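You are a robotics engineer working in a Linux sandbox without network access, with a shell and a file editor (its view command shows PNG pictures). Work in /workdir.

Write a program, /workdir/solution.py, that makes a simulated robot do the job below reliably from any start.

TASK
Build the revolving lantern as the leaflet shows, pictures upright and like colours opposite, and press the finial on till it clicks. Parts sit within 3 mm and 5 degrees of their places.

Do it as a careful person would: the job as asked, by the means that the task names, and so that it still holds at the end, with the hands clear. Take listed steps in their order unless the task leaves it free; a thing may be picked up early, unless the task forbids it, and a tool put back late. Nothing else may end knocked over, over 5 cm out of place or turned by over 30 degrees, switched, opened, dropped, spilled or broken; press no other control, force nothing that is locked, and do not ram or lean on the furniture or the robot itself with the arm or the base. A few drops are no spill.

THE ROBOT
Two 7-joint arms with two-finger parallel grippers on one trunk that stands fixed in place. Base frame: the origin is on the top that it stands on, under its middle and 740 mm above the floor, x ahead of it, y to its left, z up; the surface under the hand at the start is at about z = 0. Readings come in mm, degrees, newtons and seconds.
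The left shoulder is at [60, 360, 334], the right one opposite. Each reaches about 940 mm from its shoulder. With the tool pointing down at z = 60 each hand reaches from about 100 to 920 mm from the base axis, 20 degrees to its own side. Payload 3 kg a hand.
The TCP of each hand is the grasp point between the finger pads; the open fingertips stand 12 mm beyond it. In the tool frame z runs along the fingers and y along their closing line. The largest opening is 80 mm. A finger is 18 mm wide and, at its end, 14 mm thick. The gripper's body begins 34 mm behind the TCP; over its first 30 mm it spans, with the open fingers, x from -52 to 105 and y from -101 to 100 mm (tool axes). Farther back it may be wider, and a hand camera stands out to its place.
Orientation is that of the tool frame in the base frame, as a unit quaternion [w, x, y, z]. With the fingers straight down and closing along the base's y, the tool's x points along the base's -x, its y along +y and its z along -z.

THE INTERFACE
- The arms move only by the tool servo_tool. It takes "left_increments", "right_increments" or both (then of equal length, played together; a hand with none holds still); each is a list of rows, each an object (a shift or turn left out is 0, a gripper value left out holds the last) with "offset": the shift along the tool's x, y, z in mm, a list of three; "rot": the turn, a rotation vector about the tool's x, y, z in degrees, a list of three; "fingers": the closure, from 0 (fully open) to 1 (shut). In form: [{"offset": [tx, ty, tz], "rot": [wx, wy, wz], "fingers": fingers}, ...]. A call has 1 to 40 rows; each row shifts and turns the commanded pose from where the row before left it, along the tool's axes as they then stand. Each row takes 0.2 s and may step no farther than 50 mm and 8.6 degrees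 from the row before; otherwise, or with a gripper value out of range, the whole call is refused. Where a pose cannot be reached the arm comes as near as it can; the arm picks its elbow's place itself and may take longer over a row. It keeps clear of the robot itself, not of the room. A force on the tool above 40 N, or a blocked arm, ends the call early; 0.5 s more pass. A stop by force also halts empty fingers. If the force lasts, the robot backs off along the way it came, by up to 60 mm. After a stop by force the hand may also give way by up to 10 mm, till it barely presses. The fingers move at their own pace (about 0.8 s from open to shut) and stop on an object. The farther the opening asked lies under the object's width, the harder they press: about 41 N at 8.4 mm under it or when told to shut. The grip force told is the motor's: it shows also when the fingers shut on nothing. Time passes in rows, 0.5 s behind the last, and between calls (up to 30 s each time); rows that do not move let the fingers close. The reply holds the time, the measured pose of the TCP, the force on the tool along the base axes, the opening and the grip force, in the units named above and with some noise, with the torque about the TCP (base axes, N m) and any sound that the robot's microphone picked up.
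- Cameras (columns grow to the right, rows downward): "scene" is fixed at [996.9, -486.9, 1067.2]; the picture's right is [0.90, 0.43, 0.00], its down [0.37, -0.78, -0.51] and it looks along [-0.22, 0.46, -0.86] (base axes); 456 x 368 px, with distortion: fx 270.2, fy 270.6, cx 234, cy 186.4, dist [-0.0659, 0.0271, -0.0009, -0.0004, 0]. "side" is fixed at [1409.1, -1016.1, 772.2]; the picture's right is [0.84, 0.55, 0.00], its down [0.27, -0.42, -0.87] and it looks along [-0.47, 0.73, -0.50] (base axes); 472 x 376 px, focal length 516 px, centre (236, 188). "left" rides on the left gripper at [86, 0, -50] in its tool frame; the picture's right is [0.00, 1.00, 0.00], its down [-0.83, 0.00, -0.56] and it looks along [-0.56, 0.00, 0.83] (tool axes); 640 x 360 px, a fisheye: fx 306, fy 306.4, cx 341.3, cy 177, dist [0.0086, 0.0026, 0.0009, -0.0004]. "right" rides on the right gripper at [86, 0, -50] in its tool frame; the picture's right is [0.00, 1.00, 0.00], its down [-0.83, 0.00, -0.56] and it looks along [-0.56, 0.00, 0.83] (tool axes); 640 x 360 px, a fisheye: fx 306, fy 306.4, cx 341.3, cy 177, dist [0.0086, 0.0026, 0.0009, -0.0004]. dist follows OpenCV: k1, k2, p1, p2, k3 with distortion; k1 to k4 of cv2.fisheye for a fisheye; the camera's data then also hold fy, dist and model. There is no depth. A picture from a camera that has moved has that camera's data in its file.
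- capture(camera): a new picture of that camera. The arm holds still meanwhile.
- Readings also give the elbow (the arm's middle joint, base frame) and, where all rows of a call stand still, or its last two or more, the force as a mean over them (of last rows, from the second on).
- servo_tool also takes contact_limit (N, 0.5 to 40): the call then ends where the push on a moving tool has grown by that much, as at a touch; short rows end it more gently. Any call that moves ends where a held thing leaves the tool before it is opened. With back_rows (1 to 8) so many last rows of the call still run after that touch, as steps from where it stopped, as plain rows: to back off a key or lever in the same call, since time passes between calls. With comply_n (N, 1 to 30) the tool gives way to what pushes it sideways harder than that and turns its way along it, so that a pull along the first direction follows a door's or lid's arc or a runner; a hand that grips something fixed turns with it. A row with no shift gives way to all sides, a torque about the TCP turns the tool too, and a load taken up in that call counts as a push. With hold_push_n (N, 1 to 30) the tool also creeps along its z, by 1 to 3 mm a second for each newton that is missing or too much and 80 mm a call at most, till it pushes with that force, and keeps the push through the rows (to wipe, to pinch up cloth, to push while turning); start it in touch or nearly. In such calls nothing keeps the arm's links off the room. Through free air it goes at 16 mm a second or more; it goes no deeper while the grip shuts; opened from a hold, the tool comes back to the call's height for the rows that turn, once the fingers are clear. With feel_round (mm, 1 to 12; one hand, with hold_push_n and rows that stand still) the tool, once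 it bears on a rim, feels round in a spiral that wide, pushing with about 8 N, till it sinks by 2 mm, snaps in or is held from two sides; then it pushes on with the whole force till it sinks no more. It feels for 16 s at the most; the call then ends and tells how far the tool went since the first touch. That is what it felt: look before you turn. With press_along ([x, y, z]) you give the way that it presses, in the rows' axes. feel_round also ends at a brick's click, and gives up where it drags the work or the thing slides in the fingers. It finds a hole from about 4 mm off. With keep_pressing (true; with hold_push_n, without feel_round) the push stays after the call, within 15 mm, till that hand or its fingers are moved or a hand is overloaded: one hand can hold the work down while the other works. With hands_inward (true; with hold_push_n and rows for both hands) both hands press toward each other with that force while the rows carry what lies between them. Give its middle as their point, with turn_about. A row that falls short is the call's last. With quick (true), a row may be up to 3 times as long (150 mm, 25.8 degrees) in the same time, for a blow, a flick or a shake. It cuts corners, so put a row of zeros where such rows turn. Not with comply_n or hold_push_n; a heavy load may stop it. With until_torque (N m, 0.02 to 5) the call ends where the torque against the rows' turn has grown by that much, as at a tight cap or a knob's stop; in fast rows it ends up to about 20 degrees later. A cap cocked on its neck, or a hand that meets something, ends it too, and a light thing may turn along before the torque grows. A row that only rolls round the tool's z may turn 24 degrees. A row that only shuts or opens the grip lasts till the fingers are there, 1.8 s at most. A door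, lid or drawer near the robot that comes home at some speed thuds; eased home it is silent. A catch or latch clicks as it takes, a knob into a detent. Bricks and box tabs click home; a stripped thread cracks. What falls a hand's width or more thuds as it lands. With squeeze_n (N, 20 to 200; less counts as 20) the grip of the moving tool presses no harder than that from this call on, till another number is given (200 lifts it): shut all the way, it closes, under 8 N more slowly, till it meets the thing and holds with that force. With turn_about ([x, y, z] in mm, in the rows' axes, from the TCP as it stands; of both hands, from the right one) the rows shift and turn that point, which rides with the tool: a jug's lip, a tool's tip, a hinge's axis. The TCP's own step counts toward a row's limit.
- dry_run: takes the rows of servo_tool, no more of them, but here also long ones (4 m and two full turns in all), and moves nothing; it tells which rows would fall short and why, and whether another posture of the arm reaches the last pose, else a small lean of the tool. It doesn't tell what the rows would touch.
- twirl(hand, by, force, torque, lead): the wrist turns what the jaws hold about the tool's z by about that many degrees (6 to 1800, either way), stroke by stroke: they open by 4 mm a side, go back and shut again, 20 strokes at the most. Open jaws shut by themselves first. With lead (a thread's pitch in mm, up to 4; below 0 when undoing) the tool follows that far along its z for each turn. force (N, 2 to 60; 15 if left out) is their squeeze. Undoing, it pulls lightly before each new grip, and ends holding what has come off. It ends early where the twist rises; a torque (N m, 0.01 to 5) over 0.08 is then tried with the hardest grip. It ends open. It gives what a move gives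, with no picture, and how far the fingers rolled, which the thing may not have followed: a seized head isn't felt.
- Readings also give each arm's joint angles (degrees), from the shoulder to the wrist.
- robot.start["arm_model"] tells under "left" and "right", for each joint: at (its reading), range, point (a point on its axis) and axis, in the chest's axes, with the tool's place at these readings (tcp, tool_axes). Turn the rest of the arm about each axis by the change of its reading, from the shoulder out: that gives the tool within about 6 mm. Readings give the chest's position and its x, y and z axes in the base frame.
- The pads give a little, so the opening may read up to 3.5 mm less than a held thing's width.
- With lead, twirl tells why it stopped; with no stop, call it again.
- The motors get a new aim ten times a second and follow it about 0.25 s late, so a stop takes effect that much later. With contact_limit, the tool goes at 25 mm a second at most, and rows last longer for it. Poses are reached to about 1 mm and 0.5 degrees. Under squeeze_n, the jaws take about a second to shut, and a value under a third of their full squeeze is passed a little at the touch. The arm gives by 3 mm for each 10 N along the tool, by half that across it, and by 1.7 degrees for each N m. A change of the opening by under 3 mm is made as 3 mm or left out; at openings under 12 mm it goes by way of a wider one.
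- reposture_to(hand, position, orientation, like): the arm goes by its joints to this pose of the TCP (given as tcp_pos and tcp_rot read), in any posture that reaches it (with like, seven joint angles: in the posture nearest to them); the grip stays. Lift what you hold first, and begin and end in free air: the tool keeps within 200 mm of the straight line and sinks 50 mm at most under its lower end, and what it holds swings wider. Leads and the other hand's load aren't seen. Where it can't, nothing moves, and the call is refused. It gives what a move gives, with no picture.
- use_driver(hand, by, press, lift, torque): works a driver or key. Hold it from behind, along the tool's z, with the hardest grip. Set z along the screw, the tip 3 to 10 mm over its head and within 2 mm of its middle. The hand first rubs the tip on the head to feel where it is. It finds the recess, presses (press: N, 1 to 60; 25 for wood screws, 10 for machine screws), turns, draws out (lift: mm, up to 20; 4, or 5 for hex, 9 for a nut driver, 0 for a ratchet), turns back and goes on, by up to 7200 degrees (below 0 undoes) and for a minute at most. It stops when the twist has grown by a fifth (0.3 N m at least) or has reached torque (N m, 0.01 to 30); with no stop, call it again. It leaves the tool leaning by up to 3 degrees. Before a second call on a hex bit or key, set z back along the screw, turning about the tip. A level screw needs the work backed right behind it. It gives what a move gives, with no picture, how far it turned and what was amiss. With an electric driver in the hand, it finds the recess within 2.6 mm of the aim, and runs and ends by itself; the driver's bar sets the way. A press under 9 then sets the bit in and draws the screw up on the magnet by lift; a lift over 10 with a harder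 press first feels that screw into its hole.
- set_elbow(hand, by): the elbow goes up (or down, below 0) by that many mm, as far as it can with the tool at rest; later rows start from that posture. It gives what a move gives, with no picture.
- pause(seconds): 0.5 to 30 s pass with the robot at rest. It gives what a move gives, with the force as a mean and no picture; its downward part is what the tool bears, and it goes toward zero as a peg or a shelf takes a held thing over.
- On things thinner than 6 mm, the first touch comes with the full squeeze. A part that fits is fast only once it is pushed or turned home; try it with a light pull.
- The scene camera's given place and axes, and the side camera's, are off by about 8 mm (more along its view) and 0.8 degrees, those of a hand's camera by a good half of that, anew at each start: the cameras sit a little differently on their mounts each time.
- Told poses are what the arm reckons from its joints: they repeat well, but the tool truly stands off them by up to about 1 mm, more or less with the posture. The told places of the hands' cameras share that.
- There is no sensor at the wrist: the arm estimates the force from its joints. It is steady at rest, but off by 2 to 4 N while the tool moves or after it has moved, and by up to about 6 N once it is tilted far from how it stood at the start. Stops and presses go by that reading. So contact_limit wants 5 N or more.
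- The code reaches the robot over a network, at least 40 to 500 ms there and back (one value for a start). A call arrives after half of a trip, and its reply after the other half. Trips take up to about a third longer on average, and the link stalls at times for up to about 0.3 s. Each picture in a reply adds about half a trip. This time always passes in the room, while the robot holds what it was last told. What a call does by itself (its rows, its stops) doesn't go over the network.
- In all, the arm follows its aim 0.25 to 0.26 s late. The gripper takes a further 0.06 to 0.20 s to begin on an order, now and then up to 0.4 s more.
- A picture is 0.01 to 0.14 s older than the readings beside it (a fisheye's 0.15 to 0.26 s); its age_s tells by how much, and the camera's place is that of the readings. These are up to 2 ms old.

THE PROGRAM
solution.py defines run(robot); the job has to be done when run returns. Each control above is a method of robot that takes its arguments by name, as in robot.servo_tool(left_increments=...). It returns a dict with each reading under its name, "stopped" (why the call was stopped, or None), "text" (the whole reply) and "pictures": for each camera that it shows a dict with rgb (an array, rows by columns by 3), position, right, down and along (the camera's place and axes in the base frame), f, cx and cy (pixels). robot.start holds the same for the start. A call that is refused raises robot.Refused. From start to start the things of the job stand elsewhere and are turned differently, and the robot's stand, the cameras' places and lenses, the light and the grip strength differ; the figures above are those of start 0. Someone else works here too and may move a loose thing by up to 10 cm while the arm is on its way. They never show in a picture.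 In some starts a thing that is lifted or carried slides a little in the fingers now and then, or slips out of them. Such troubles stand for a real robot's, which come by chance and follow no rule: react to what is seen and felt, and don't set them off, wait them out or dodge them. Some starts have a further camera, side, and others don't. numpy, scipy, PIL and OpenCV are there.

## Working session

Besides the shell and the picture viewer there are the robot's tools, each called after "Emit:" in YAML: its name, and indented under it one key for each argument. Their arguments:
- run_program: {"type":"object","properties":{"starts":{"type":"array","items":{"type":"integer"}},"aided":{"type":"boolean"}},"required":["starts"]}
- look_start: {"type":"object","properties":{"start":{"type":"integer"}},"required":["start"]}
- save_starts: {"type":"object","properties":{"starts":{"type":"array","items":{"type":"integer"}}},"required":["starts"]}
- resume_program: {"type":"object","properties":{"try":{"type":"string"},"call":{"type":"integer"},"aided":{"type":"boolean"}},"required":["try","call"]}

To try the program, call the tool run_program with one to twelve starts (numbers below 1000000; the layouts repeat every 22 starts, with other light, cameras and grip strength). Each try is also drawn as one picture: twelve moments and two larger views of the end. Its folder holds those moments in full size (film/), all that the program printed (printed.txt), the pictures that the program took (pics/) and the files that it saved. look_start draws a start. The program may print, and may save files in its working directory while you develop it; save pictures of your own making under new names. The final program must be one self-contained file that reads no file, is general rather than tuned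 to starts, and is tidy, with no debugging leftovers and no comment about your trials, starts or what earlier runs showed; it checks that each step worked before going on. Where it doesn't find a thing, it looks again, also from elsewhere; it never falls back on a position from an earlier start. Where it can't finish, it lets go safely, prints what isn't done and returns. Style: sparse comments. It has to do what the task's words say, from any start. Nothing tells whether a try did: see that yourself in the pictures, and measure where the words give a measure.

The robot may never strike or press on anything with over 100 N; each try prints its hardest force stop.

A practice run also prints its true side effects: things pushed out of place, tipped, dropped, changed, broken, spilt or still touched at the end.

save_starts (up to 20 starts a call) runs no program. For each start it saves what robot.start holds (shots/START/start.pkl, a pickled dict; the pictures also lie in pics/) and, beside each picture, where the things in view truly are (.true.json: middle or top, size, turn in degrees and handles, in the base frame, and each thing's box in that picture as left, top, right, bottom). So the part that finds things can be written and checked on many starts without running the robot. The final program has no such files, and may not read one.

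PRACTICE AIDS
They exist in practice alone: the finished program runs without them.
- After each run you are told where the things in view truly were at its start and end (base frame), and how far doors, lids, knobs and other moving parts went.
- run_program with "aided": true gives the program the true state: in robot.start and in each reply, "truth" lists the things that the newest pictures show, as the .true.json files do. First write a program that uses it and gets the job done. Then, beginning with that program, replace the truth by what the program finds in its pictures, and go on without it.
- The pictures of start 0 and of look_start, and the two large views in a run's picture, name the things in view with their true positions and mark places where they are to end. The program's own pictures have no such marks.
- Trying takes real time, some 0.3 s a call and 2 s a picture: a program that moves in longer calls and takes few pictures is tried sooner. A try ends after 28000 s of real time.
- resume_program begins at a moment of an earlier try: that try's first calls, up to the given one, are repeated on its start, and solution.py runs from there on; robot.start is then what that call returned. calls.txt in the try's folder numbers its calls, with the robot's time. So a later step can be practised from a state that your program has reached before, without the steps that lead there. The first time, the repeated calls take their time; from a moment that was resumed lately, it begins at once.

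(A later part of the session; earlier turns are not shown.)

```bash
cd /workdir; grep -n "" runs/077_start138/log.txt | sed -n '/== survey/,$p' | cut -c1-230 | head -230
```

```text
75:== survey call 56 t 86.9
76:SCENE {'leaflet#0': ([550.4, -329.6, 0.0], np.float64(0.0)), 'leaflet#1': ([556.6, 432.4, 0.0], np.float64(-179.8)), 'base': ([653.0, 46.9, 0.0], np.float64(60.6)), 'frame': ([770.9, -359.3, 7.8], np.float64(8.3)), 'roof': ([77
77:FINIAL 0.71 0.0
78:   carry option left [165.  30.] 0.575095640721563 0.014915494653945214 0.4216967186196363 [822.43 110.91] 105.00000000000001
79:  [58 119.4] servo l  p[789.7 430.  340. ] F[-0.5  0.2 -0.2] M[-0.11  0.1   0.04] g42.0  
80:ROUTE left 25 1
81:  [59 121.2] repos l  p[866.  264.3 219.2] F[ 1.1 -0.2 -0.8] M[-0.15  0.18  0.05] g42.0  
82:  [60 123.0] repos l  p[861.5  87.   76.4] F[ 0.8  1.  -0.8] M[-0.05  0.1  -0.07] g42.0  
83:  [61 124.2] pause l  p[861.2  86.9  76.5] F[ 1.3  0.8 -0.7] M[-0.06  0.16 -0.05] g42.0  
84:  view 12 left
85:  fit 0 finial v[12] share 0.53 d[-2.49  3.58  0.    0.   19.55  0.02] at [873.13  90.79   1.02] yaw -142.3 lean 19.5
86:  fit 1 finial v[12] share 0.92 d[-1.5   3.66  0.   -0.   -3.7  -3.61] at [877.71  93.48  13.03] yaw 33.6 lean 105.3
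87:  fit 2 finial v[12] share 0.93 d[-1.49  3.66  0.   -0.   13.18 -3.48] at [877.7   93.47  13.  ] yaw 35.7 lean 105.2
88:  fit 3 finial v[12] share 0.26 d[  1.23   3.59  -0.    -0.     7.72 -37.78] at [876.19  94.57  14.79] yaw 50.0 lean 116.2
89:  fit 4 finial v[12] share 0.16 d[ -0.27   3.62  -0.    -0.     6.17 -10.49] at [872.98  99.25  11.81] yaw 76.1 lean 98.1
90:  fit 5 finial v[12] share 0.22 d[ 3.48  1.07 -0.    0.   -8.15  4.57] at [862.75  95.22  12.27] yaw 133.9 lean 100.9
91:  fit 6 finial v[12] share 0.09 d[ 3.04 -0.95  0.    0.   10.8  14.72] at [859.72  92.98  12.58] yaw 136.2 lean 102.7
92:  fit 7 finial v[12] share 0.29 d[-0.65 -3.08  0.    0.    5.11  9.09] at [856.22  86.8   14.46] yaw -179.2 lean 114.1
93:  fit 8 finial v[12] share 0.39 d[  1.3   -3.2   -0.     0.   -21.65  17.58] at [857.99  84.94   7.11] yaw 0.6 lean 70.7
94:  fit 9 finial v[12] share 0.26 d[-2.92 -0.06 -0.   -0.   -2.55 -1.56] at [856.35  82.61  13.22] yaw -144.0 lean 106.4
95:  fit 10 finial v[12] share 0.27 d[ -1.21  -1.7   -0.    -0.   -22.71  -7.58] at [858.33  83.37   6.89] yaw 34.2 lean 69.4
96:  fit 11 finial v[12] share 0.24 d[-3.49 -2.2  -0.   -0.   19.79 -5.56] at [866.25  78.78  16.63] yaw -101.6 lean 128.8
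97:  fit 12 finial v[12] share 0.32 d[ -2.93  -1.24  -0.    -0.    -5.3  -11.05] at [864.05  77.58   9.83] yaw 80.5 lean 86.7
98:  fit 13 finial v[12] share 0.15 d[ -1.17   1.06   0.    -0.    -3.26 -14.7 ] at [869.97  79.69  13.1 ] yaw -68.5 lean 105.8
99:  fit 14 finial v[12] share 0.17 d[ -1.35   0.77   0.    -0.    12.18 -15.48] at [870.15  79.57  12.81] yaw -61.2 lean 104.0
100:  fit 15 finial v[12] share 0.59 d[-3.46  1.03  0.    0.    1.17 31.95] at [878.13  92.51  13.82] yaw 23.7 lean 110.1
101:  fit 16 finial v[12] share 0.29 d[-3.3   0.82  0.    0.   10.48 21.94] at [878.9   91.34  12.51] yaw 5.4 lean 102.2
102:  fit 17 finial v[12] share 0.31 d[ 0.95  0.5  -0.    0.   -1.65 -0.  ] at [861.7   85.86   0.45] yaw -142.3 lean 1.7
103:  fit 18 finial v[12] share 0.37 d[-3.2   3.37 -0.   -0.   15.24 -5.6 ] at [873.98  90.62  16.  ] yaw 33.2 lean 124.2
104:  fit 19 finial v[12] share 0.16 d[ 0.38  3.32  0.   -0.    4.81 -2.83] at [872.21  89.8   11.58] yaw 35.8 lean 96.8
105:  fit 20 finial v[12] share 0.06 d[-1.2   1.22 -0.   -0.   -0.46 -4.9 ] at [865.73  97.27  13.56] yaw 77.7 lean 108.5
106:  fit 21 finial v[12] share 0.05 d[ 2.14  2.25 -0.    0.   -0.09  0.53] at [865.52  94.48  10.73] yaw 83.2 lean 91.9
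107:  fit 22 finial v[12] share 0.09 d[ 3.06  0.77 -0.   -0.   -3.95 -8.37] at [860.14  93.43  12.99] yaw 118.2 lean 105.1
108:  fit 23 finial v[12] share 0.13 d[  2.8    0.54  -0.    -0.     2.27 -11.23] at [860.1   94.01  11.14] yaw 119.4 lean 94.3
109:  fit 24 finial v[12] share 0.22 d[ 2.17 -0.65 -0.    0.    0.09 10.56] at [855.06  85.56  13.65] yaw -176.8 lean 109.1
110:  fit 25 finial v[12] share 0.21 d[-0.4  -1.28 -0.    0.   -3.23  2.13] at [851.91  86.7   10.19] yaw -8.0 lean 88.8
111:  fit 26 finial v[12] share 0.22 d[ 1.48  0.05 -0.    0.    0.32  1.3 ] at [856.22  82.06  13.69] yaw -141.0 lean 109.3
112:  fit 27 finial v[12] share 0.27 d[ 2.72 -0.23 -0.   -0.    1.62 -3.85] at [856.42  82.97  11.03] yaw -145.3 lean 93.6
113:  fit 28 finial v[12] share 0.13 d[ 2.7  -2.82 -0.    0.    0.75  6.48] at [865.38  79.97  13.76] yaw -91.0 lean 109.7
114:  fit 29 finial v[12] share 0.19 d[ 2.48 -2.63 -0.    0.   -7.71  4.36] at [864.8   79.25   9.41] yaw 84.1 lean 84.3
115:  fit 30 finial v[12] share 0.15 d[ 1.61 -1.31 -0.   -0.   -1.29 -1.74] at [867.99  81.42  13.43] yaw -54.1 lean 107.7
116:  fit 31 finial v[12] share 0.26 d[ -1.39  -2.04  -0.    -0.     0.04 -22.54] at [867.44  77.56  10.75] yaw -74.6 lean 92.0
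117:  fit 32 finial v[12] share 0.17 d[-0.44  0.91  0.    0.   -1.2  17.47] at [872.02  87.72  13.44] yaw 10.7 lean 107.8
118:  fit 33 finial v[12] share 0.18 d[-0.11  1.05  0.    0.   -1.38 18.95] at [872.1   87.96  10.51] yaw 30.9 lean 90.6
119:  fit 34 finial v[12] share 0.66 d[-2.01 -1.42  0.   -0.   32.19  0.01] at [874.31  91.71   1.98] yaw -142.3 lean 32.2
120:  fit 35 finial v[12] share 0.92 d[-1.49 -1.34  0.   -0.   -3.72 -3.58] at [877.7   93.47  13.02] yaw 33.7 lean 105.3
121:  fit 36 finial v[12] share 0.93 d[-1.49 -1.34  0.   -0.   13.2  -3.48] at [877.7   93.47  13.01] yaw 35.7 lean 105.2
122:  fit 37 finial v[12] share 0.17 d[-0.97  3.28 -0.   -0.    2.77 -1.72] at [874.22  95.78  14.09] yaw 81.1 lean 111.8
123:  fit 38 finial v[12] share 0.22 d[-0.68  3.05  0.    0.   11.75  0.8 ] at [873.6   96.    12.77] yaw 83.1 lean 103.8
124:  fit 39 finial v[12] share 0.18 d[ 0.55 -1.74 -0.    0.    1.76 16.17] at [860.83  90.1   13.92] yaw 143.2 lean 110.7
125:  fit 40 finial v[12] share 0.15 d[  1.18   3.69  -0.     0.   -10.4   16.48] at [865.04  93.18   8.97] yaw -46.0 lean 81.7
126:  fit 41 finial v[12] share 0.23 d[ -1.28  -1.67   0.    -0.     0.77 -12.74] at [859.11  87.84  13.76] yaw 160.2 lean 109.8
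127:  fit 42 finial v[12] share 0.28 d[-1.62  0.3  -0.    0.   -5.71 14.2 ] at [857.96  85.43   9.77] yaw -4.0 lean 86.3
128:  fit 43 finial v[12] share 0.19 d[-2.57 -0.73  0.    0.   -3.97 14.88] at [861.94  76.35  12.99] yaw -125.6 lean 105.1
129:  fit 44 finial v[12] share 0.40 d[ -0.11   1.46  -0.     0.   -31.27   0.89] at [861.63  81.78   5.54] yaw 38.1 lean 60.7
130:  fit 45 finial v[12] share 0.25 d[ -1.35   1.58  -0.    -0.     5.11 -13.37] at [864.41  76.49  14.46] yaw -109.4 lean 114.1
131:  fit 46 finial v[12] share 0.32 d[ -1.78   2.37  -0.    -0.    10.81 -14.09] at [863.23  75.63  12.59] yaw -105.5 lean 102.7
132:  fit 47 finial v[12] share 0.17 d[ 3.6  -4.4  -0.    0.    4.11  1.49] at [876.46  84.56  14.31] yaw -51.0 lean 113.1
133:  fit 48 finial v[12] share 0.23 d[ 1.26 -1.34  0.   -0.   -2.54 -7.06] at [874.75  79.37  10.31] yaw 136.9 lean 89.5
134:  fit 49 finial v[12] share 0.47 d[ 0.07 -2.15  0.    0.   19.67 30.06] at [876.68  91.72  16.48] yaw 15.8 lean 127.6
135:  fit 50 finial v[12] share 0.20 d[-0.43 -1.95 -0.    0.   14.37  9.69] at [879.61  88.43  13.19] yaw -1.9 lean 106.3
136:  fit 51 finial v[12] share 0.46 d[1.35 3.51 0.   0.   5.97 0.03] at [872.2   90.16   0.5 ] yaw -142.3 lean 6.0
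137:  fit 52 finial v[12] share 0.92 d[ 3.5   3.66  0.   -0.   -3.67 -3.56] at [877.7   93.48  13.03] yaw 33.7 lean 105.3
138:  fit 53 finial v[12] share 0.93 d[ 3.48  3.66  0.   -0.   13.42 -3.47] at [877.72  93.48  13.04] yaw 35.7 lean 105.4
139:  fit 54 finial v[12] share 0.14 d[-0.77  0.3  -0.    0.    5.7   0.87] at [871.7  102.83  14.56] yaw 83.4 lean 114.7
140:  fit 55 finial v[12] share 0.14 d[  1.39   1.98  -0.    -0.    -8.2  -21.63] at [876.89 100.15   9.36] yaw -104.7 lean 84.0
141:  fit 56 finial v[12] share 0.13 d[-1.49 -0.4  -0.    0.   23.48  9.26] at [863.57  98.94  17.1 ] yaw 134.6 lean 132.4
142:  fit 57 finial v[12] share 0.10 d[-3.22  0.01 -0.    0.    0.98  5.98] at [861.48 102.87  10.92] yaw 132.7 lean 93.0
143:  fit 58 finial v[12] share 0.23 d[  1.05  -1.09  -0.    -0.    -2.61 -20.04] at [862.71  96.28  13.22] yaw 151.1 lean 106.4
144:  fit 59 finial v[12] share 0.36 d[ 3.78 -2.73  0.    0.   -9.29 26.36] at [864.37  86.69   9.19] yaw 2.3 lean 83.0
145:  fit 60 finial v[12] share 0.38 d[ 1.47 -3.67  0.    0.   -6.71  0.74] at [866.08  85.08  12.52] yaw -141.4 lean 102.3
146:  fit 61 finial v[12] share 0.45 d[ 1.57 -3.63  0.   -0.   -5.75 -0.95] at [865.79  85.28   9.75] yaw 37.4 lean 86.2
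147:  fit 62 finial v[12] share 0.20 d[ -1.93  -2.57   0.    -0.    13.5  -18.36] at [868.79  83.37  15.71] yaw -112.1 lean 122.2
148:  fit 63 finial v[12] share 0.17 d[-1.02 -0.96  0.   -0.   -0.52 -8.53] at [868.4   82.43  10.66] yaw -107.4 lean 91.5
149:  fit 64 finial v[12] share 0.28 d[-1.14  0.2  -0.    0.    9.78  6.04] at [876.88  85.82  15.19] yaw -47.3 lean 118.8
150:  fit 65 finial v[12] share 0.25 d[-1.25  0.41  0.    0.   17.    7.02] at [877.38  85.22  13.63] yaw -48.4 lean 109.0
151:  fit 66 finial v[12] share 0.40 d[ 0.03  3.45 -0.    0.    6.8  21.13] at [878.52  91.93  14.71] yaw 11.2 lean 115.6
152:  fit 67 finial v[12] share 0.35 d[ 0.68  3.54  0.    0.    9.76 20.89] at [878.63  92.03  12.39] yaw 4.9 lean 101.5
153:  fit 68 finial v[12] share 0.06 d[-2.48  0.98 -0.    0.   -0.3  -0.  ] at [865.8   94.74   0.45] yaw -142.3 lean 0.3
154:  fit 69 finial v[12] share 0.07 d[-1.43  3.54 -0.    0.    1.08  6.56] at [873.27  98.62  13.82] yaw 44.1 lean 110.1
155:  fit 70 finial v[12] share 0.12 d[-2.25  3.43 -0.    0.    0.4  15.94] at [873.06 100.69  10.82] yaw 52.3 lean 92.4
156:  fit 71 finial v[12] share 0.15 d[ 2.06  0.13  0.   -0.   -1.11 -8.05] at [865.65 101.1   13.46] yaw 74.4 lean 107.9
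157:  fit 72 finial v[12] share 0.20 d[  0.89   2.52   0.    -0.    -1.09 -12.61] at [869.06 102.17  10.56] yaw 62.7 lean 90.9
158:  fit 73 finial v[12] share 0.08 d[  1.54   1.8    0.    -0.    -1.4  -14.93] at [861.97 102.65  13.41] yaw 112.2 lean 107.6
159:  fit 74 finial v[12] share 0.09 d[  1.6    3.68   0.    -0.    -2.46 -12.85] at [862.99 104.04  10.32] yaw -33.1 lean 89.6
160:  fit 75 finial v[12] share 0.14 d[ 0.19 -0.52  0.    0.   -3.93  4.46] at [853.81  93.98  12.99] yaw 177.7 lean 105.1
161:  fit 76 finial v[12] share 0.11 d[ 1.11 -2.47  0.    0.    1.   11.53] at [854.16  90.71  10.92] yaw -177.7 lean 93.0
162:  fit 77 finial v[12] share 0.05 d[-2.37  0.01  0.   -0.   -5.47 -6.75] at [853.1   87.61  12.73] yaw -150.4 lean 103.5
163:  fit 78 finial v[12] share 0.09 d[-3.28 -2.85  0.    0.    1.41  1.56] at [854.73  83.48  10.99] yaw -141.1 lean 93.4
164:  fit 79 finial v[12] share 0.04 d[-2.8   0.78  0.    0.    3.39  4.52] at [861.7   82.16  14.19] yaw -93.1 lean 112.4
165:  fit 80 finial v[12] share 0.17 d[-3.37 -3.83  0.   -0.   -1.49 -6.84] at [864.21  80.55  10.49] yaw -114.1 lean 90.5
166:  fit 81 finial v[12] share 0.08 d[ 2.27 -2.54  0.   -0.    2.77 -0.29] at [869.51  90.04  14.09] yaw -52.6 lean 111.8
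167:  fit 82 finial v[12] share 0.02 d[ 0.54 -1.37 -0.    0.   -0.38  1.23] at [870.28  87.55  10.68] yaw -51.0 lean 91.6
168:  fit 83 finial v[12] share 0.36 d[-7.59  5.25  0.    0.   -3.19 35.39] at [878.6   92.31  13.14] yaw 31.4 lean 106.0
169:  fit 84 finial v[12] share 0.38 d[-7.64  5.56 -0.    0.   13.62 37.59] at [878.39  92.51  12.91] yaw 14.0 lean 104.6
170:  [63 129.8] servo l  p[865.   86.1  45.1] F[1.3 1.  0.8] M[-0.12  0.22 -0.04] g42.0  
171:  [64 131.8] servo l {'contact_limit': 8} p[865.6  86.6  16.5] F[1.  0.2 0.6] M[-0.13  0.26 -0.04] g42.0  
172:  [65 133.1] servo l  p[865.4  86.5  16.3] F[0.8 0.1 0.6] M[-0.11  0.27 -0.05] g19.8  
173:  [66 134.9] servo l  p[865.   86.   41.2] F[-0.1  0.6  0.4] M[-0.02  0.11 -0.14] g19.8  
174:  [67 136.2] servo l  p[864.3  86.9  76.2] F[-0.2  0.2 -1.1] M[-0.02  0.11 -0.02] g19.8  
175:ROUTE left 25 2
176:  [68 138.6] repos l  p[858.1 111.6  78.6] F[ 0.2 -1.5 -0.5] M[ 0.11 -0.01  0.08] g19.8  
177:  [69 140.8] repos l  p[848.7 121.8  85.2] F[ 0.6 -1.2  0.4] M[-0.05  0.33  0.12] g19.8  
178:  [70 143.0] repos l  p[841.1 121.7 101. ] F[-1.2  0.5  0.3] M[-0.13  0.07  0.07] g19.8  
179:  [71 145.2] repos l  p[836.9 114.  127.4] F[0.4 0.4 1.5] M[-0.16  0.2  -0.06] g19.8  
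180:  [72 146.5] repos l  p[819.2 126.2  76.4] F[-0.3 -0.3  1.3] M[0.03 0.   0.08] g19.8  
181:  [73 148.3] servo l  p[819.2 124.7  28.7] F[ 0.6 -0.3  0.6] M[-0.05 -0.01  0.04] g19.8  
182:  [74 150.4] servo l {'contact_limit': 5} p[819.7 124.6  16.8] F[ 0.5 -0.2  1. ] M[-0.1   0.17  0.2 ] g19.8 stopped in row 7 (left hand): the force on the tool changed by as much as w 
183:  [75 151.8] servo l  p[819.7 124.6  16.8] F[ 0.7 -0.2  0.7] M[-0.11  0.16  0.21] g41.7  
184:  [76 153.3] servo l  p[819.7 124.2  61.9] F[ 0.4 -0.6  0.6] M[ 0.1   0.17 -0.1 ] g41.7  
185:  [77 154.5] pause l  p[819.7 124.2  61.9] F[ 0.4 -0.6  0.3] M[ 0.08  0.16 -0.11] g41.7  
186:  view 13 left
187:  fit 85 finial v[13] share 0.39 d[-1.16  3.54  0.    0.   17.09 -0.01] at [817.64 115.14   0.89] yaw 105.0 lean 17.1
188:  fit 86 finial v[13] share 0.92 d[ 0.03  3.14  0.   -0.   -4.08 -7.88] at [818.16 109.68  12.96] yaw -83.9 lean 104.9
189:  fit 87 finial v[13] share 0.94 d[ 0.04  3.14  0.   -0.   12.94 -7.61] at [818.17 109.68  12.96] yaw -79.3 lean 104.9
190:  fit 88 finial v[13] share 0.16 d[  1.81   2.23  -0.    -0.     0.64 -15.28] at [823.91 112.31  13.74] yaw -45.0 lean 109.6
191:  fit 89 finial v[13] share 0.16 d[ 0.3   2.09 -0.    0.    1.84  2.01] at [827.46 113.68  11.07] yaw -28.5 lean 93.8
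192:  fit 90 finial v[13] share 0.23 d[ 2.59  3.61 -0.   -0.   -6.9  -1.  ] at [827.87 118.19  12.49] yaw 13.7 lean 102.1
193:  fit 91 finial v[13] share 0.07 d[-4.06  0.9   0.    0.   -1.13  3.33] at [833.6  123.31  10.55] yaw 20.5 lean 90.9
194:  fit 92 finial v[13] share 0.35 d[-1.64 -3.14  0.    0.    9.1   7.64] at [821.4  131.13  15.08] yaw 66.5 lean 118.1
195:  fit 93 finial v[13] share 0.24 d[ 2.31 -2.54 -0.    0.   -3.09 20.  ] at [818.37 129.06  10.22] yaw -127.4 lean 89.0
196:  fit 94 finial v[13] share 0.28 d[ 3.95 -3.   -0.   -0.   -3.92 -2.24] at [816.   124.78  12.99] yaw 102.5 lean 105.1
197:  fit 95 finial v[13] share 0.45 d[  1.19  -3.35   0.    -0.   -46.58  -9.2 ] at [816.66 125.09   3.45] yaw -79.6 lean 45.7
198:  fit 96 finial v[13] share 0.18 d[-3.28  0.28  0.    0.    7.08  1.02] at [809.48 126.21  14.77] yaw 150.9 lean 116.1
199:  fit 97 finial v[13] share 0.22 d[-3.24  1.28  0.    0.    7.01  5.3 ] at [808.9  126.84  11.96] yaw 153.2 lean 99.0
200:  fit 98 finial v[13] share 0.28 d[-0.87 -3.64 -0.    0.    9.46  3.94] at [811.83 113.39  15.14] yaw -161.7 lean 118.4
201:  fit 99 finial v[13] share 0.24 d[-2.07 -3.71 -0.   -0.    9.52 -0.66] at [809.51 113.47  12.39] yaw -165.4 lean 101.5
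202:  fit 100 finial v[13] share 0.36 d[-2.08  0.57  0.    0.    4.11 17.96] at [816.6  109.52  14.29] yaw -103.6 lean 113.0
203:  fit 101 finial v[13] share 0.33 d[-1.76  0.25  0.    0.   19.23 11.98] at [816.12 109.75  13.98] yaw -113.4 lean 111.1
204:  fit 102 finial v[13] share 0.46 d[-5.27  3.49  0.    0.   25.32  0.01] at [817.8  114.73   1.41] yaw 105.0 lean 25.3
205:  fit 103 finial v[13] share 0.49 d[-4.66  2.93  0.   -0.   -2.36 -6.9 ] at [818.44 110.13  13.25] yaw -82.4 lean 106.6
206:  fit 104 finial v[13] share 0.43 d[-3.86  2.93  0.   -0.    5.76 -5.98] at [818.42 110.6   11.74] yaw -78.8 lean 97.8
207:  fit 105 finial v[13] share 0.06 d[ 1.61  2.92 -0.   -0.   -2.17 -4.52] at [823.7  117.72  13.28] yaw -34.8 lean 106.8
208:  fit 106 finial v[13] share 0.10 d[2.77 1.64 0.   0.   7.93 3.94] at [824.29 120.49  12.11] yaw -27.6 lean 99.9
209:  fit 107 finial v[13] share 0.19 d[ 3.68 -0.26  0.    0.   -1.57  4.63] at [824.03 127.31  13.38] yaw 19.8 lean 107.4
210:  fit 108 finial v[13] share 0.22 d[ 2.05 -0.84  0.   -0.    8.85 -4.66] at [826.13 126.85  12.27] yaw 12.2 lean 100.8
211:  fit 109 finial v[13] share 0.26 d[ 0.48 -0.68 -0.    0.   -1.37  5.57] at [821.81 133.39  13.41] yaw 65.8 lean 107.6
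212:  fit 110 finial v[13] share 0.36 d[  3.55  -0.22  -0.     0.   -22.71  12.33] at [819.47 130.77   6.91] yaw -114.4 lean 69.5
213:  fit 111 finial v[13] share 0.22 d[ 0.44  1.39 -0.   -0.    1.68 -6.75] at [818.83 133.98  13.91] yaw 98.5 lean 110.7
214:  fit 112 finial v[13] share 0.21 d[ 2.24  0.41 -0.   -0.   -7.6  -8.46] at [818.56 132.61   9.43] yaw -77.7 lean 84.4
215:  fit 113 finial v[13] share 0.23 d[ 0.49 -2.12 -0.    0.   -5.59  5.25] at [809.28 126.81  12.71] yaw 156.3 lean 103.4
216:  fit 114 finial v[13] share 0.27 d[ 2.2  -1.47 -0.    0.   -8.82  1.3 ] at [811.21 127.2    9.22] yaw -29.5 lean 83.2
217:  fit 115 finial v[13] share 0.10 d[ 0.75 -0.01  0.    0.    0.81  5.93] at [810.69 121.67  13.77] yaw -159.2 lean 109.8
218:  fit 116 finial v[13] share 0.23 d[ -0.58  -0.63  -0.    -0.     3.03 -25.76] at [808.57 125.93  11.26] yaw 177.0 lean 94.9
219:  fit 117 finial v[13] share 0.17 d[ 1.33  0.77  0.    0.   -1.37 16.56] at [816.49 117.15  13.42] yaw -102.8 lean 107.7
220:  fit 118 finial v[13] share 0.15 d[ 1.98  0.94  0.    0.    0.46 14.33] at [816.19 117.44  10.83] yaw -107.0 lean 92.5
221:  fit 119 finial v[13] share 0.51 d[-0.98 -1.79  0.    0.   27.76 -0.01] at [818.35 113.75   1.59] yaw 105.0 lean 27.8
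222:  fit 120 finial v[13] share 0.92 d[ 0.04 -1.86  0.   -0.   -4.03 -7.86] at [818.16 109.69  12.97] yaw -83.9 lean 105.0
223:  fit 121 finial v[13] share 0.93 d[ 0.03 -1.85  0.   -0.   12.91 -7.64] at [818.16 109.67  12.95] yaw -79.4 lean 104.9
224:  fit 122 finial v[13] share 0.20 d[-0.71  2.72  0.    0.   12.58  8.28] at [822.33 112.93  15.6 ] yaw -23.3 lean 121.5
225:  fit 123 finial v[13] share 0.19 d[-0.91  2.29  0.   -0.   17.34 -0.76] at [822.88 111.46  13.7 ] yaw -30.4 lean 109.3
226:  fit 124 finial v[13] share 0.22 d[ 0.02  3.62  0.   -0.    6.96 -3.51] at [824.86 116.97  14.76] yaw 11.9 lean 116.0
227:  fit 125 finial v[13] share 0.33 d[  0.45   3.51   0.     0.   -10.1    3.59] at [824.98 118.35   9.  ] yaw -163.6 lean 81.9
228:  fit 126 finial v[13] share 0.17 d[-3.72 -0.77  0.   -0.    6.27 -6.59] at [821.74 129.52  14.65] yaw 54.2 lean 115.3
229:  fit 127 finial v[13] share 0.24 d[ 0.07  1.14 -0.    0.   13.09  8.94] at [819.54 127.06  12.98] yaw 65.1 lean 105.0
230:  fit 128 finial v[13] share 0.43 d[  4.98   1.82   0.    -0.   -12.17  -1.61] at [815.92 123.98  11.58] yaw 102.0 lean 96.8
231:  fit 129 finial v[13] share 0.36 d[ -0.94   2.49  -0.     0.   -33.8    1.94] at [814.84 128.34   5.16] yaw -74.1 lean 58.2
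232:  fit 130 finial v[13] share 0.24 d[ -2.63   3.07   0.    -0.     0.   -16.2 ] at [807.91 129.47  13.64] yaw 133.8 lean 109.0
233:  fit 131 finial v[13] share 0.12 d[ -1.52   1.55  -0.    -0.     7.78 -11.58] at [807.3  127.32  12.08] yaw 143.0 lean 99.7
234:  fit 132 finial v[13] share 0.28 d[ 4.16 -3.57  0.    0.    8.84  5.54] at [811.88 113.21  15.04] yaw -160.3 lean 117.8
235:  fit 133 finial v[13] share 0.30 d[  2.67  -3.79   0.    -0.   -12.76 -11.71] at [808.97 115.2    8.56] yaw 10.2 lean 79.3
236:  fit 134 finial v[13] share 0.44 d[ 1.67 -1.47  0.    0.   13.19 28.6 ] at [817.33 110.94  15.61] yaw -96.8 lean 121.6
237:  fit 135 finial v[13] share 0.24 d[ 1.19 -1.24  0.    0.   19.85 21.46] at [815.63 109.93  14.02] yaw -108.1 lean 111.4
238:  fit 136 finial v[13] share 0.41 d[ 2.58  1.93  0.   -0.    1.41 -0.  ] at [818.83 116.93   0.45] yaw 105.0 lean 1.4
239:  fit 137 finial v[13] share 0.93 d[ 5.04  3.14  0.   -0.   -4.06 -7.85] at [818.16 109.69  12.97] yaw -83.9 lean 105.0
240:  fit 138 finial v[13] share 0.90 d[ 5.04  3.12  0.   -0.   12.96 -7.54] at [818.2  109.7   12.96] yaw -79.3 lean 104.9
241:  fit 139 finial v[13] share 0.13 d[ 0.22 -0.25 -0.   -0.    3.39 -6.6 ] at [828.61 110.    14.19] yaw -36.1 lean 112.4
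242:  fit 140 finial v[13] share 0.12 d[-1.63  0.68 -0.   -0.    7.06 -5.76] at [830.34 108.02  11.96] yaw -33.5 lean 99.0
243:  fit 141 finial v[13] share 0.19 d[ 2.79 -1.07  0.    0.   -5.4  11.87] at [826.96 119.82  12.75] yaw 29.1 lean 103.6
244:  fit 142 finial v[13] share 0.09 d[-4.02 -1.6   0.    0.    1.96 15.6 ] at [833.31 122.81  11.08] yaw 26.8 lean 93.9
245:  fit 143 finial v[13] share 0.15 d[  0.97  -2.46   0.    -0.   -12.01  -2.57] at [823.99 123.88  11.61] yaw 55.3 lean 97.0
246:  fit 144 finial v[13] share 0.17 d[ 2.44 -2.67  0.    0.   -8.95 10.8 ] at [821.   123.73   9.21] yaw -116.1 lean 83.1
247:  fit 145 finial v[13] share 0.48 d[ -0.04  -3.16   0.    -0.   -11.46  -1.06] at [815.85 123.97  11.71] yaw 103.2 lean 97.5
248:  fit 146 finial v[13] share 0.48 d[ 0.04 -3.25  0.   -0.   -3.07 -2.34] at [815.99 124.    10.21] yaw -74.0 lean 88.9
249:  fit 147 finial v[13] share 0.08 d[-0.98 -0.86  0.    0.    8.96 11.29] at [811.66 117.68  15.06] yaw 159.6 lean 117.9
250:  fit 148 finial v[13] share 0.24 d[-3.12 -1.47  0.    0.   -6.66 16.7 ] at [808.21 117.74   9.61] yaw -25.2 lean 85.4
251:  fit 149 finial v[13] share 0.29 d[-0.8   1.46  0.    0.   10.69  7.49] at [812.18 113.02  15.32] yaw -158.8 lean 119.7
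252:  fit 150 finial v[13] share 0.22 d[-1.7   1.42  0.    0.   12.69  2.47] at [810.11 113.2   12.92] yaw -163.6 lean 104.7
253:  fit 151 finial v[13] share 0.73 d[ 1.55  5.64  0.    0.   -1.1  35.55] at [818.08 109.91  13.47] yaw -83.4 lean 108.0
254:  fit 152 finial v[13] share 0.80 d[ 1.37  5.79  0.    0.   15.29 35.05] at [817.96 109.76  13.2 ] yaw -100.3 lean 106.3
255:  fit 153 finial v[13] share 0.33 d[-1.15  8.35  0.    0.   15.85 -0.01] at [817.77 115.39   0.83] yaw 105.0 lean 15.8
256:  fit 154 finial v[13] share 0.80 d[-0.11  8.08  0.   -0.   -2.72 -7.95] at [818.23 109.62  13.19] yaw -83.6 lean 106.3
257:  fit 155 finial v[13] share 0.15 d[-1.99  2.96 -0.    0.   -5.33 10.52] at [826.76 109.64   9.83] yaw 107.1 lean 86.7
258:  fit 156 finial v[13] share 0.15 d[  2.25  -0.45   0.    -0.    -3.43 -15.07] at [829.89 116.04  13.08] yaw -46.7 lean 105.6
259:  fit 157 finial v[13] share 0.18 d[  1.2    0.83  -0.    -0.     2.38 -15.51] at [830.32 114.1   11.16] yaw -41.3 lean 94.4
260:  fit 158 finial v[13] share 0.07 d[ 1.26 -0.47  0.    0.    1.91  0.81] at [832.43 123.95  13.95] yaw 15.8 lean 110.9
261:  fit 159 finial v[13] share 0.09 d[ 0.82  0.1   0.    0.   -0.57  0.68] at [833.64 123.67  10.65] yaw 15.8 lean 91.4
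262:  fit 160 finial v[13] share 0.15 d[ 0.13 -2.51 -0.    0.    6.19  9.29] at [825.74 130.87  14.63] yaw 68.2 lean 115.2
263:  fit 161 finial v[13] share 0.12 d[-1.57 -1.62  0.    0.    1.08 11.18] at [827.42 132.87  10.93] yaw 69.2 lean 93.1
264:  fit 162 finial v[13] share 0.04 d[-2.43 -0.04  0.   -0.   -2.22 -2.83] at [822.15 132.94  13.27] yaw 102.0 lean 106.8
265:  fit 163 finial v[13] share 0.03 d[-0.9   0.31  0.   -0.   -0.45 -3.34] at [822.89 131.99  10.67] yaw 101.2 lean 91.6
266:  fit 164 finial v[13] share 0.09 d[-3.26 -3.25 -0.   -0.   -0.54 -7.2 ] at [812.86 125.81  13.55] yaw 142.7 lean 108.5
267:  fit 165 finial v[13] share 0.17 d[-4.12 -2.27  0.   -0.   -0.88 -7.4 ] at [812.23 127.43  10.59] yaw 139.7 lean 91.1
268:  fit 166 finial v[13] share 0.03 d[ 1.31  1.08  0.   -0.    1.75 -1.08] at [816.79 120.44  13.92] yaw -166.0 lean 110.7
269:  fit 167 finial v[13] share 0.15 d[-3.98 -2.74 -0.    0.   -0.93 11.96] at [812.83 113.1   10.59] yaw -147.9 lean 91.1
270:  fit 168 finial v[13] share 0.50 d[-6.07  6.22  0.    0.   -4.45 36.27] at [817.39 109.58  12.95] yaw -78.6 lean 104.8
271:  fit 169 finial v[13] share 0.37 d[-5.86  6.57 -0.    0.   15.82 34.5 ] at [817.12 110.03  13.28] yaw -100.7 lean 106.8
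272:PLANS [('light', 'l', 0, 0.19)]
273:JOB light left 0 0.19 tilt -40
274:  [79 159.7] servo l  p[819.8 124.2  61.9] F[ 0.2 -0.5  0.4] M[ 0.08  0.15 -0.11] g55.6  
275:ROUTE left 25 2
276:  [80 161.1] repos l  p[832.2 133.4 114. ] F[-0.1 -0.3  1.8] M[-0.05  0.09  0.09] g55.6  
277:  [81 163.3] repos l  p[845.4 112.2  96.3] F[0.2 0.  0.9] M[-0.1  -0.05 -0.05] g55.6  
278:  [82 165.5] repos l  p[856.2  86.   85.3] F[ 0.3  0.4 -0.2] M[-0.11  0.08 -0.05] g55.6  
279:  [83 167.8] repos l  p[863.   56.4  79.6] F[-0.2  1.4 -0.8] M[-0.18  0.11  0.13] g55.6  
280:  [84 170.0] repos l  p[864.2  19.8  78.9] F[ 0.   0.1 -0.4] M[-0.13  0.23  0.  ] g55.6  
281:  [85 172.3] repos l  p[858.8 -21.3  81.2] F[ 0.2  0.7 -1.4] M[-0.23 -0.05 -0.16] g55.6  
282:NOTE posture [ 2. -0. -3.  0.  7.  0. -4.]
283:  [86 173.5] pause l  p[858.9 -21.1  81.2] F[ 0.5  1.1 -0.7] M[-0.26 -0.02 -0.18] g55.6  
284:  view 14 left
285:  fit 170 light v[14] share 0.70 d[-1.06 -3.48  0.    0.    0.    0.  ] at [857.41 -24.49   0.  ] yaw 0.0 lean 0.0
286:  [88 175.3] servo l  p[856.7 -24.6  49.5] F[ 1.5  0.4 -0.3] M[-0.22  0.16 -0.05] g55.6  
287:  [89 177.3] servo l {'contact_limit': 8} p[858.3 -24.3  22.5] F[-1.1  0.2  0.1] M[-0.11 -0.13 -0.09] g55.6  
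288:  [90 178.7] servo l  p[858.2 -24.3  22.3] F[-1.   0.3 -0.3] M[-0.13 -0.12 -0.08] g36.3  
289:  [91 180.4] servo l  p[857.8 -24.4  46.7] F[-0.9 -0.9 -1.1] M[-0.01  0.07 -0.02] g36.3  
290:  [92 181.8] servo l  p[857.3 -23.8  81.1] F[ 0.5 -0.4 -1.1] M[-0.13 -0.02 -0.04] g36.3  
291:ROUTE left 25 3
292:  [93 184.2] repos l  p[837.4   0.2  68.2] F[ 0.6 -2.4  1.2] M[0.08 0.25 0.05] g36.3  
293:  [94 186.2] repos l  p[805.3  19.   62.3] F[-0.2 -0.3  0.4] M[-0.13  0.14  0.08] g36.3  
294:  [95 188.2] repos l  p[764.2  33.6  67. ] F[ 0.9 -1.   0.9] M[ 0.    0.12 -0.1 ] g36.3  
295:  [96 190.1] repos l  p[716.8  42.7  80.7] F[ 0.  -1.1  1.8] M[0.07 0.03 0.01] g36.3  
296:  [97 191.8] repos l  p[683.7  45.8  88.2] F[1.  0.5 1.4] M[-0.08  0.13 -0.04] g36.3  
297:  [98 193.4] repos l  p[651.7  46.6 101.2] F[1.  0.5 0.3] M[-0.06  0.05  0.  ] g36.3  
298:  [99 194.4] repos l  p[653.7  47.   74.1] F[0.4 0.3 2.9] M[-0.03 -0.1   0.03] g36.3  
299:NOTE witness 0.65 [  -0.   -253.72   92.35]
300:ROUTE right 25 1
301:  [100 197.6] repos r  p[ 673.1 -269.5  320.4] F[-0.5 -2.5  2.4] M[ 0.13  0.06 -0.04] g80.0  
302:NOTE posture [ 6.  0. -6. -0.  1.  1. -1.]
303:  [101 199.3] repos r  p[ 702.9 -122.1  139.6] F[-0.2 -1.6  1.2] M[ 0.09 -0.04 -0.05] g80.0  
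304:  [102 200.6] pause r  p[ 702.6 -122.2  139.4] F[ 0.4 -1.6  1.5] M[ 0.1   0.08 -0.08] g80.0  
```

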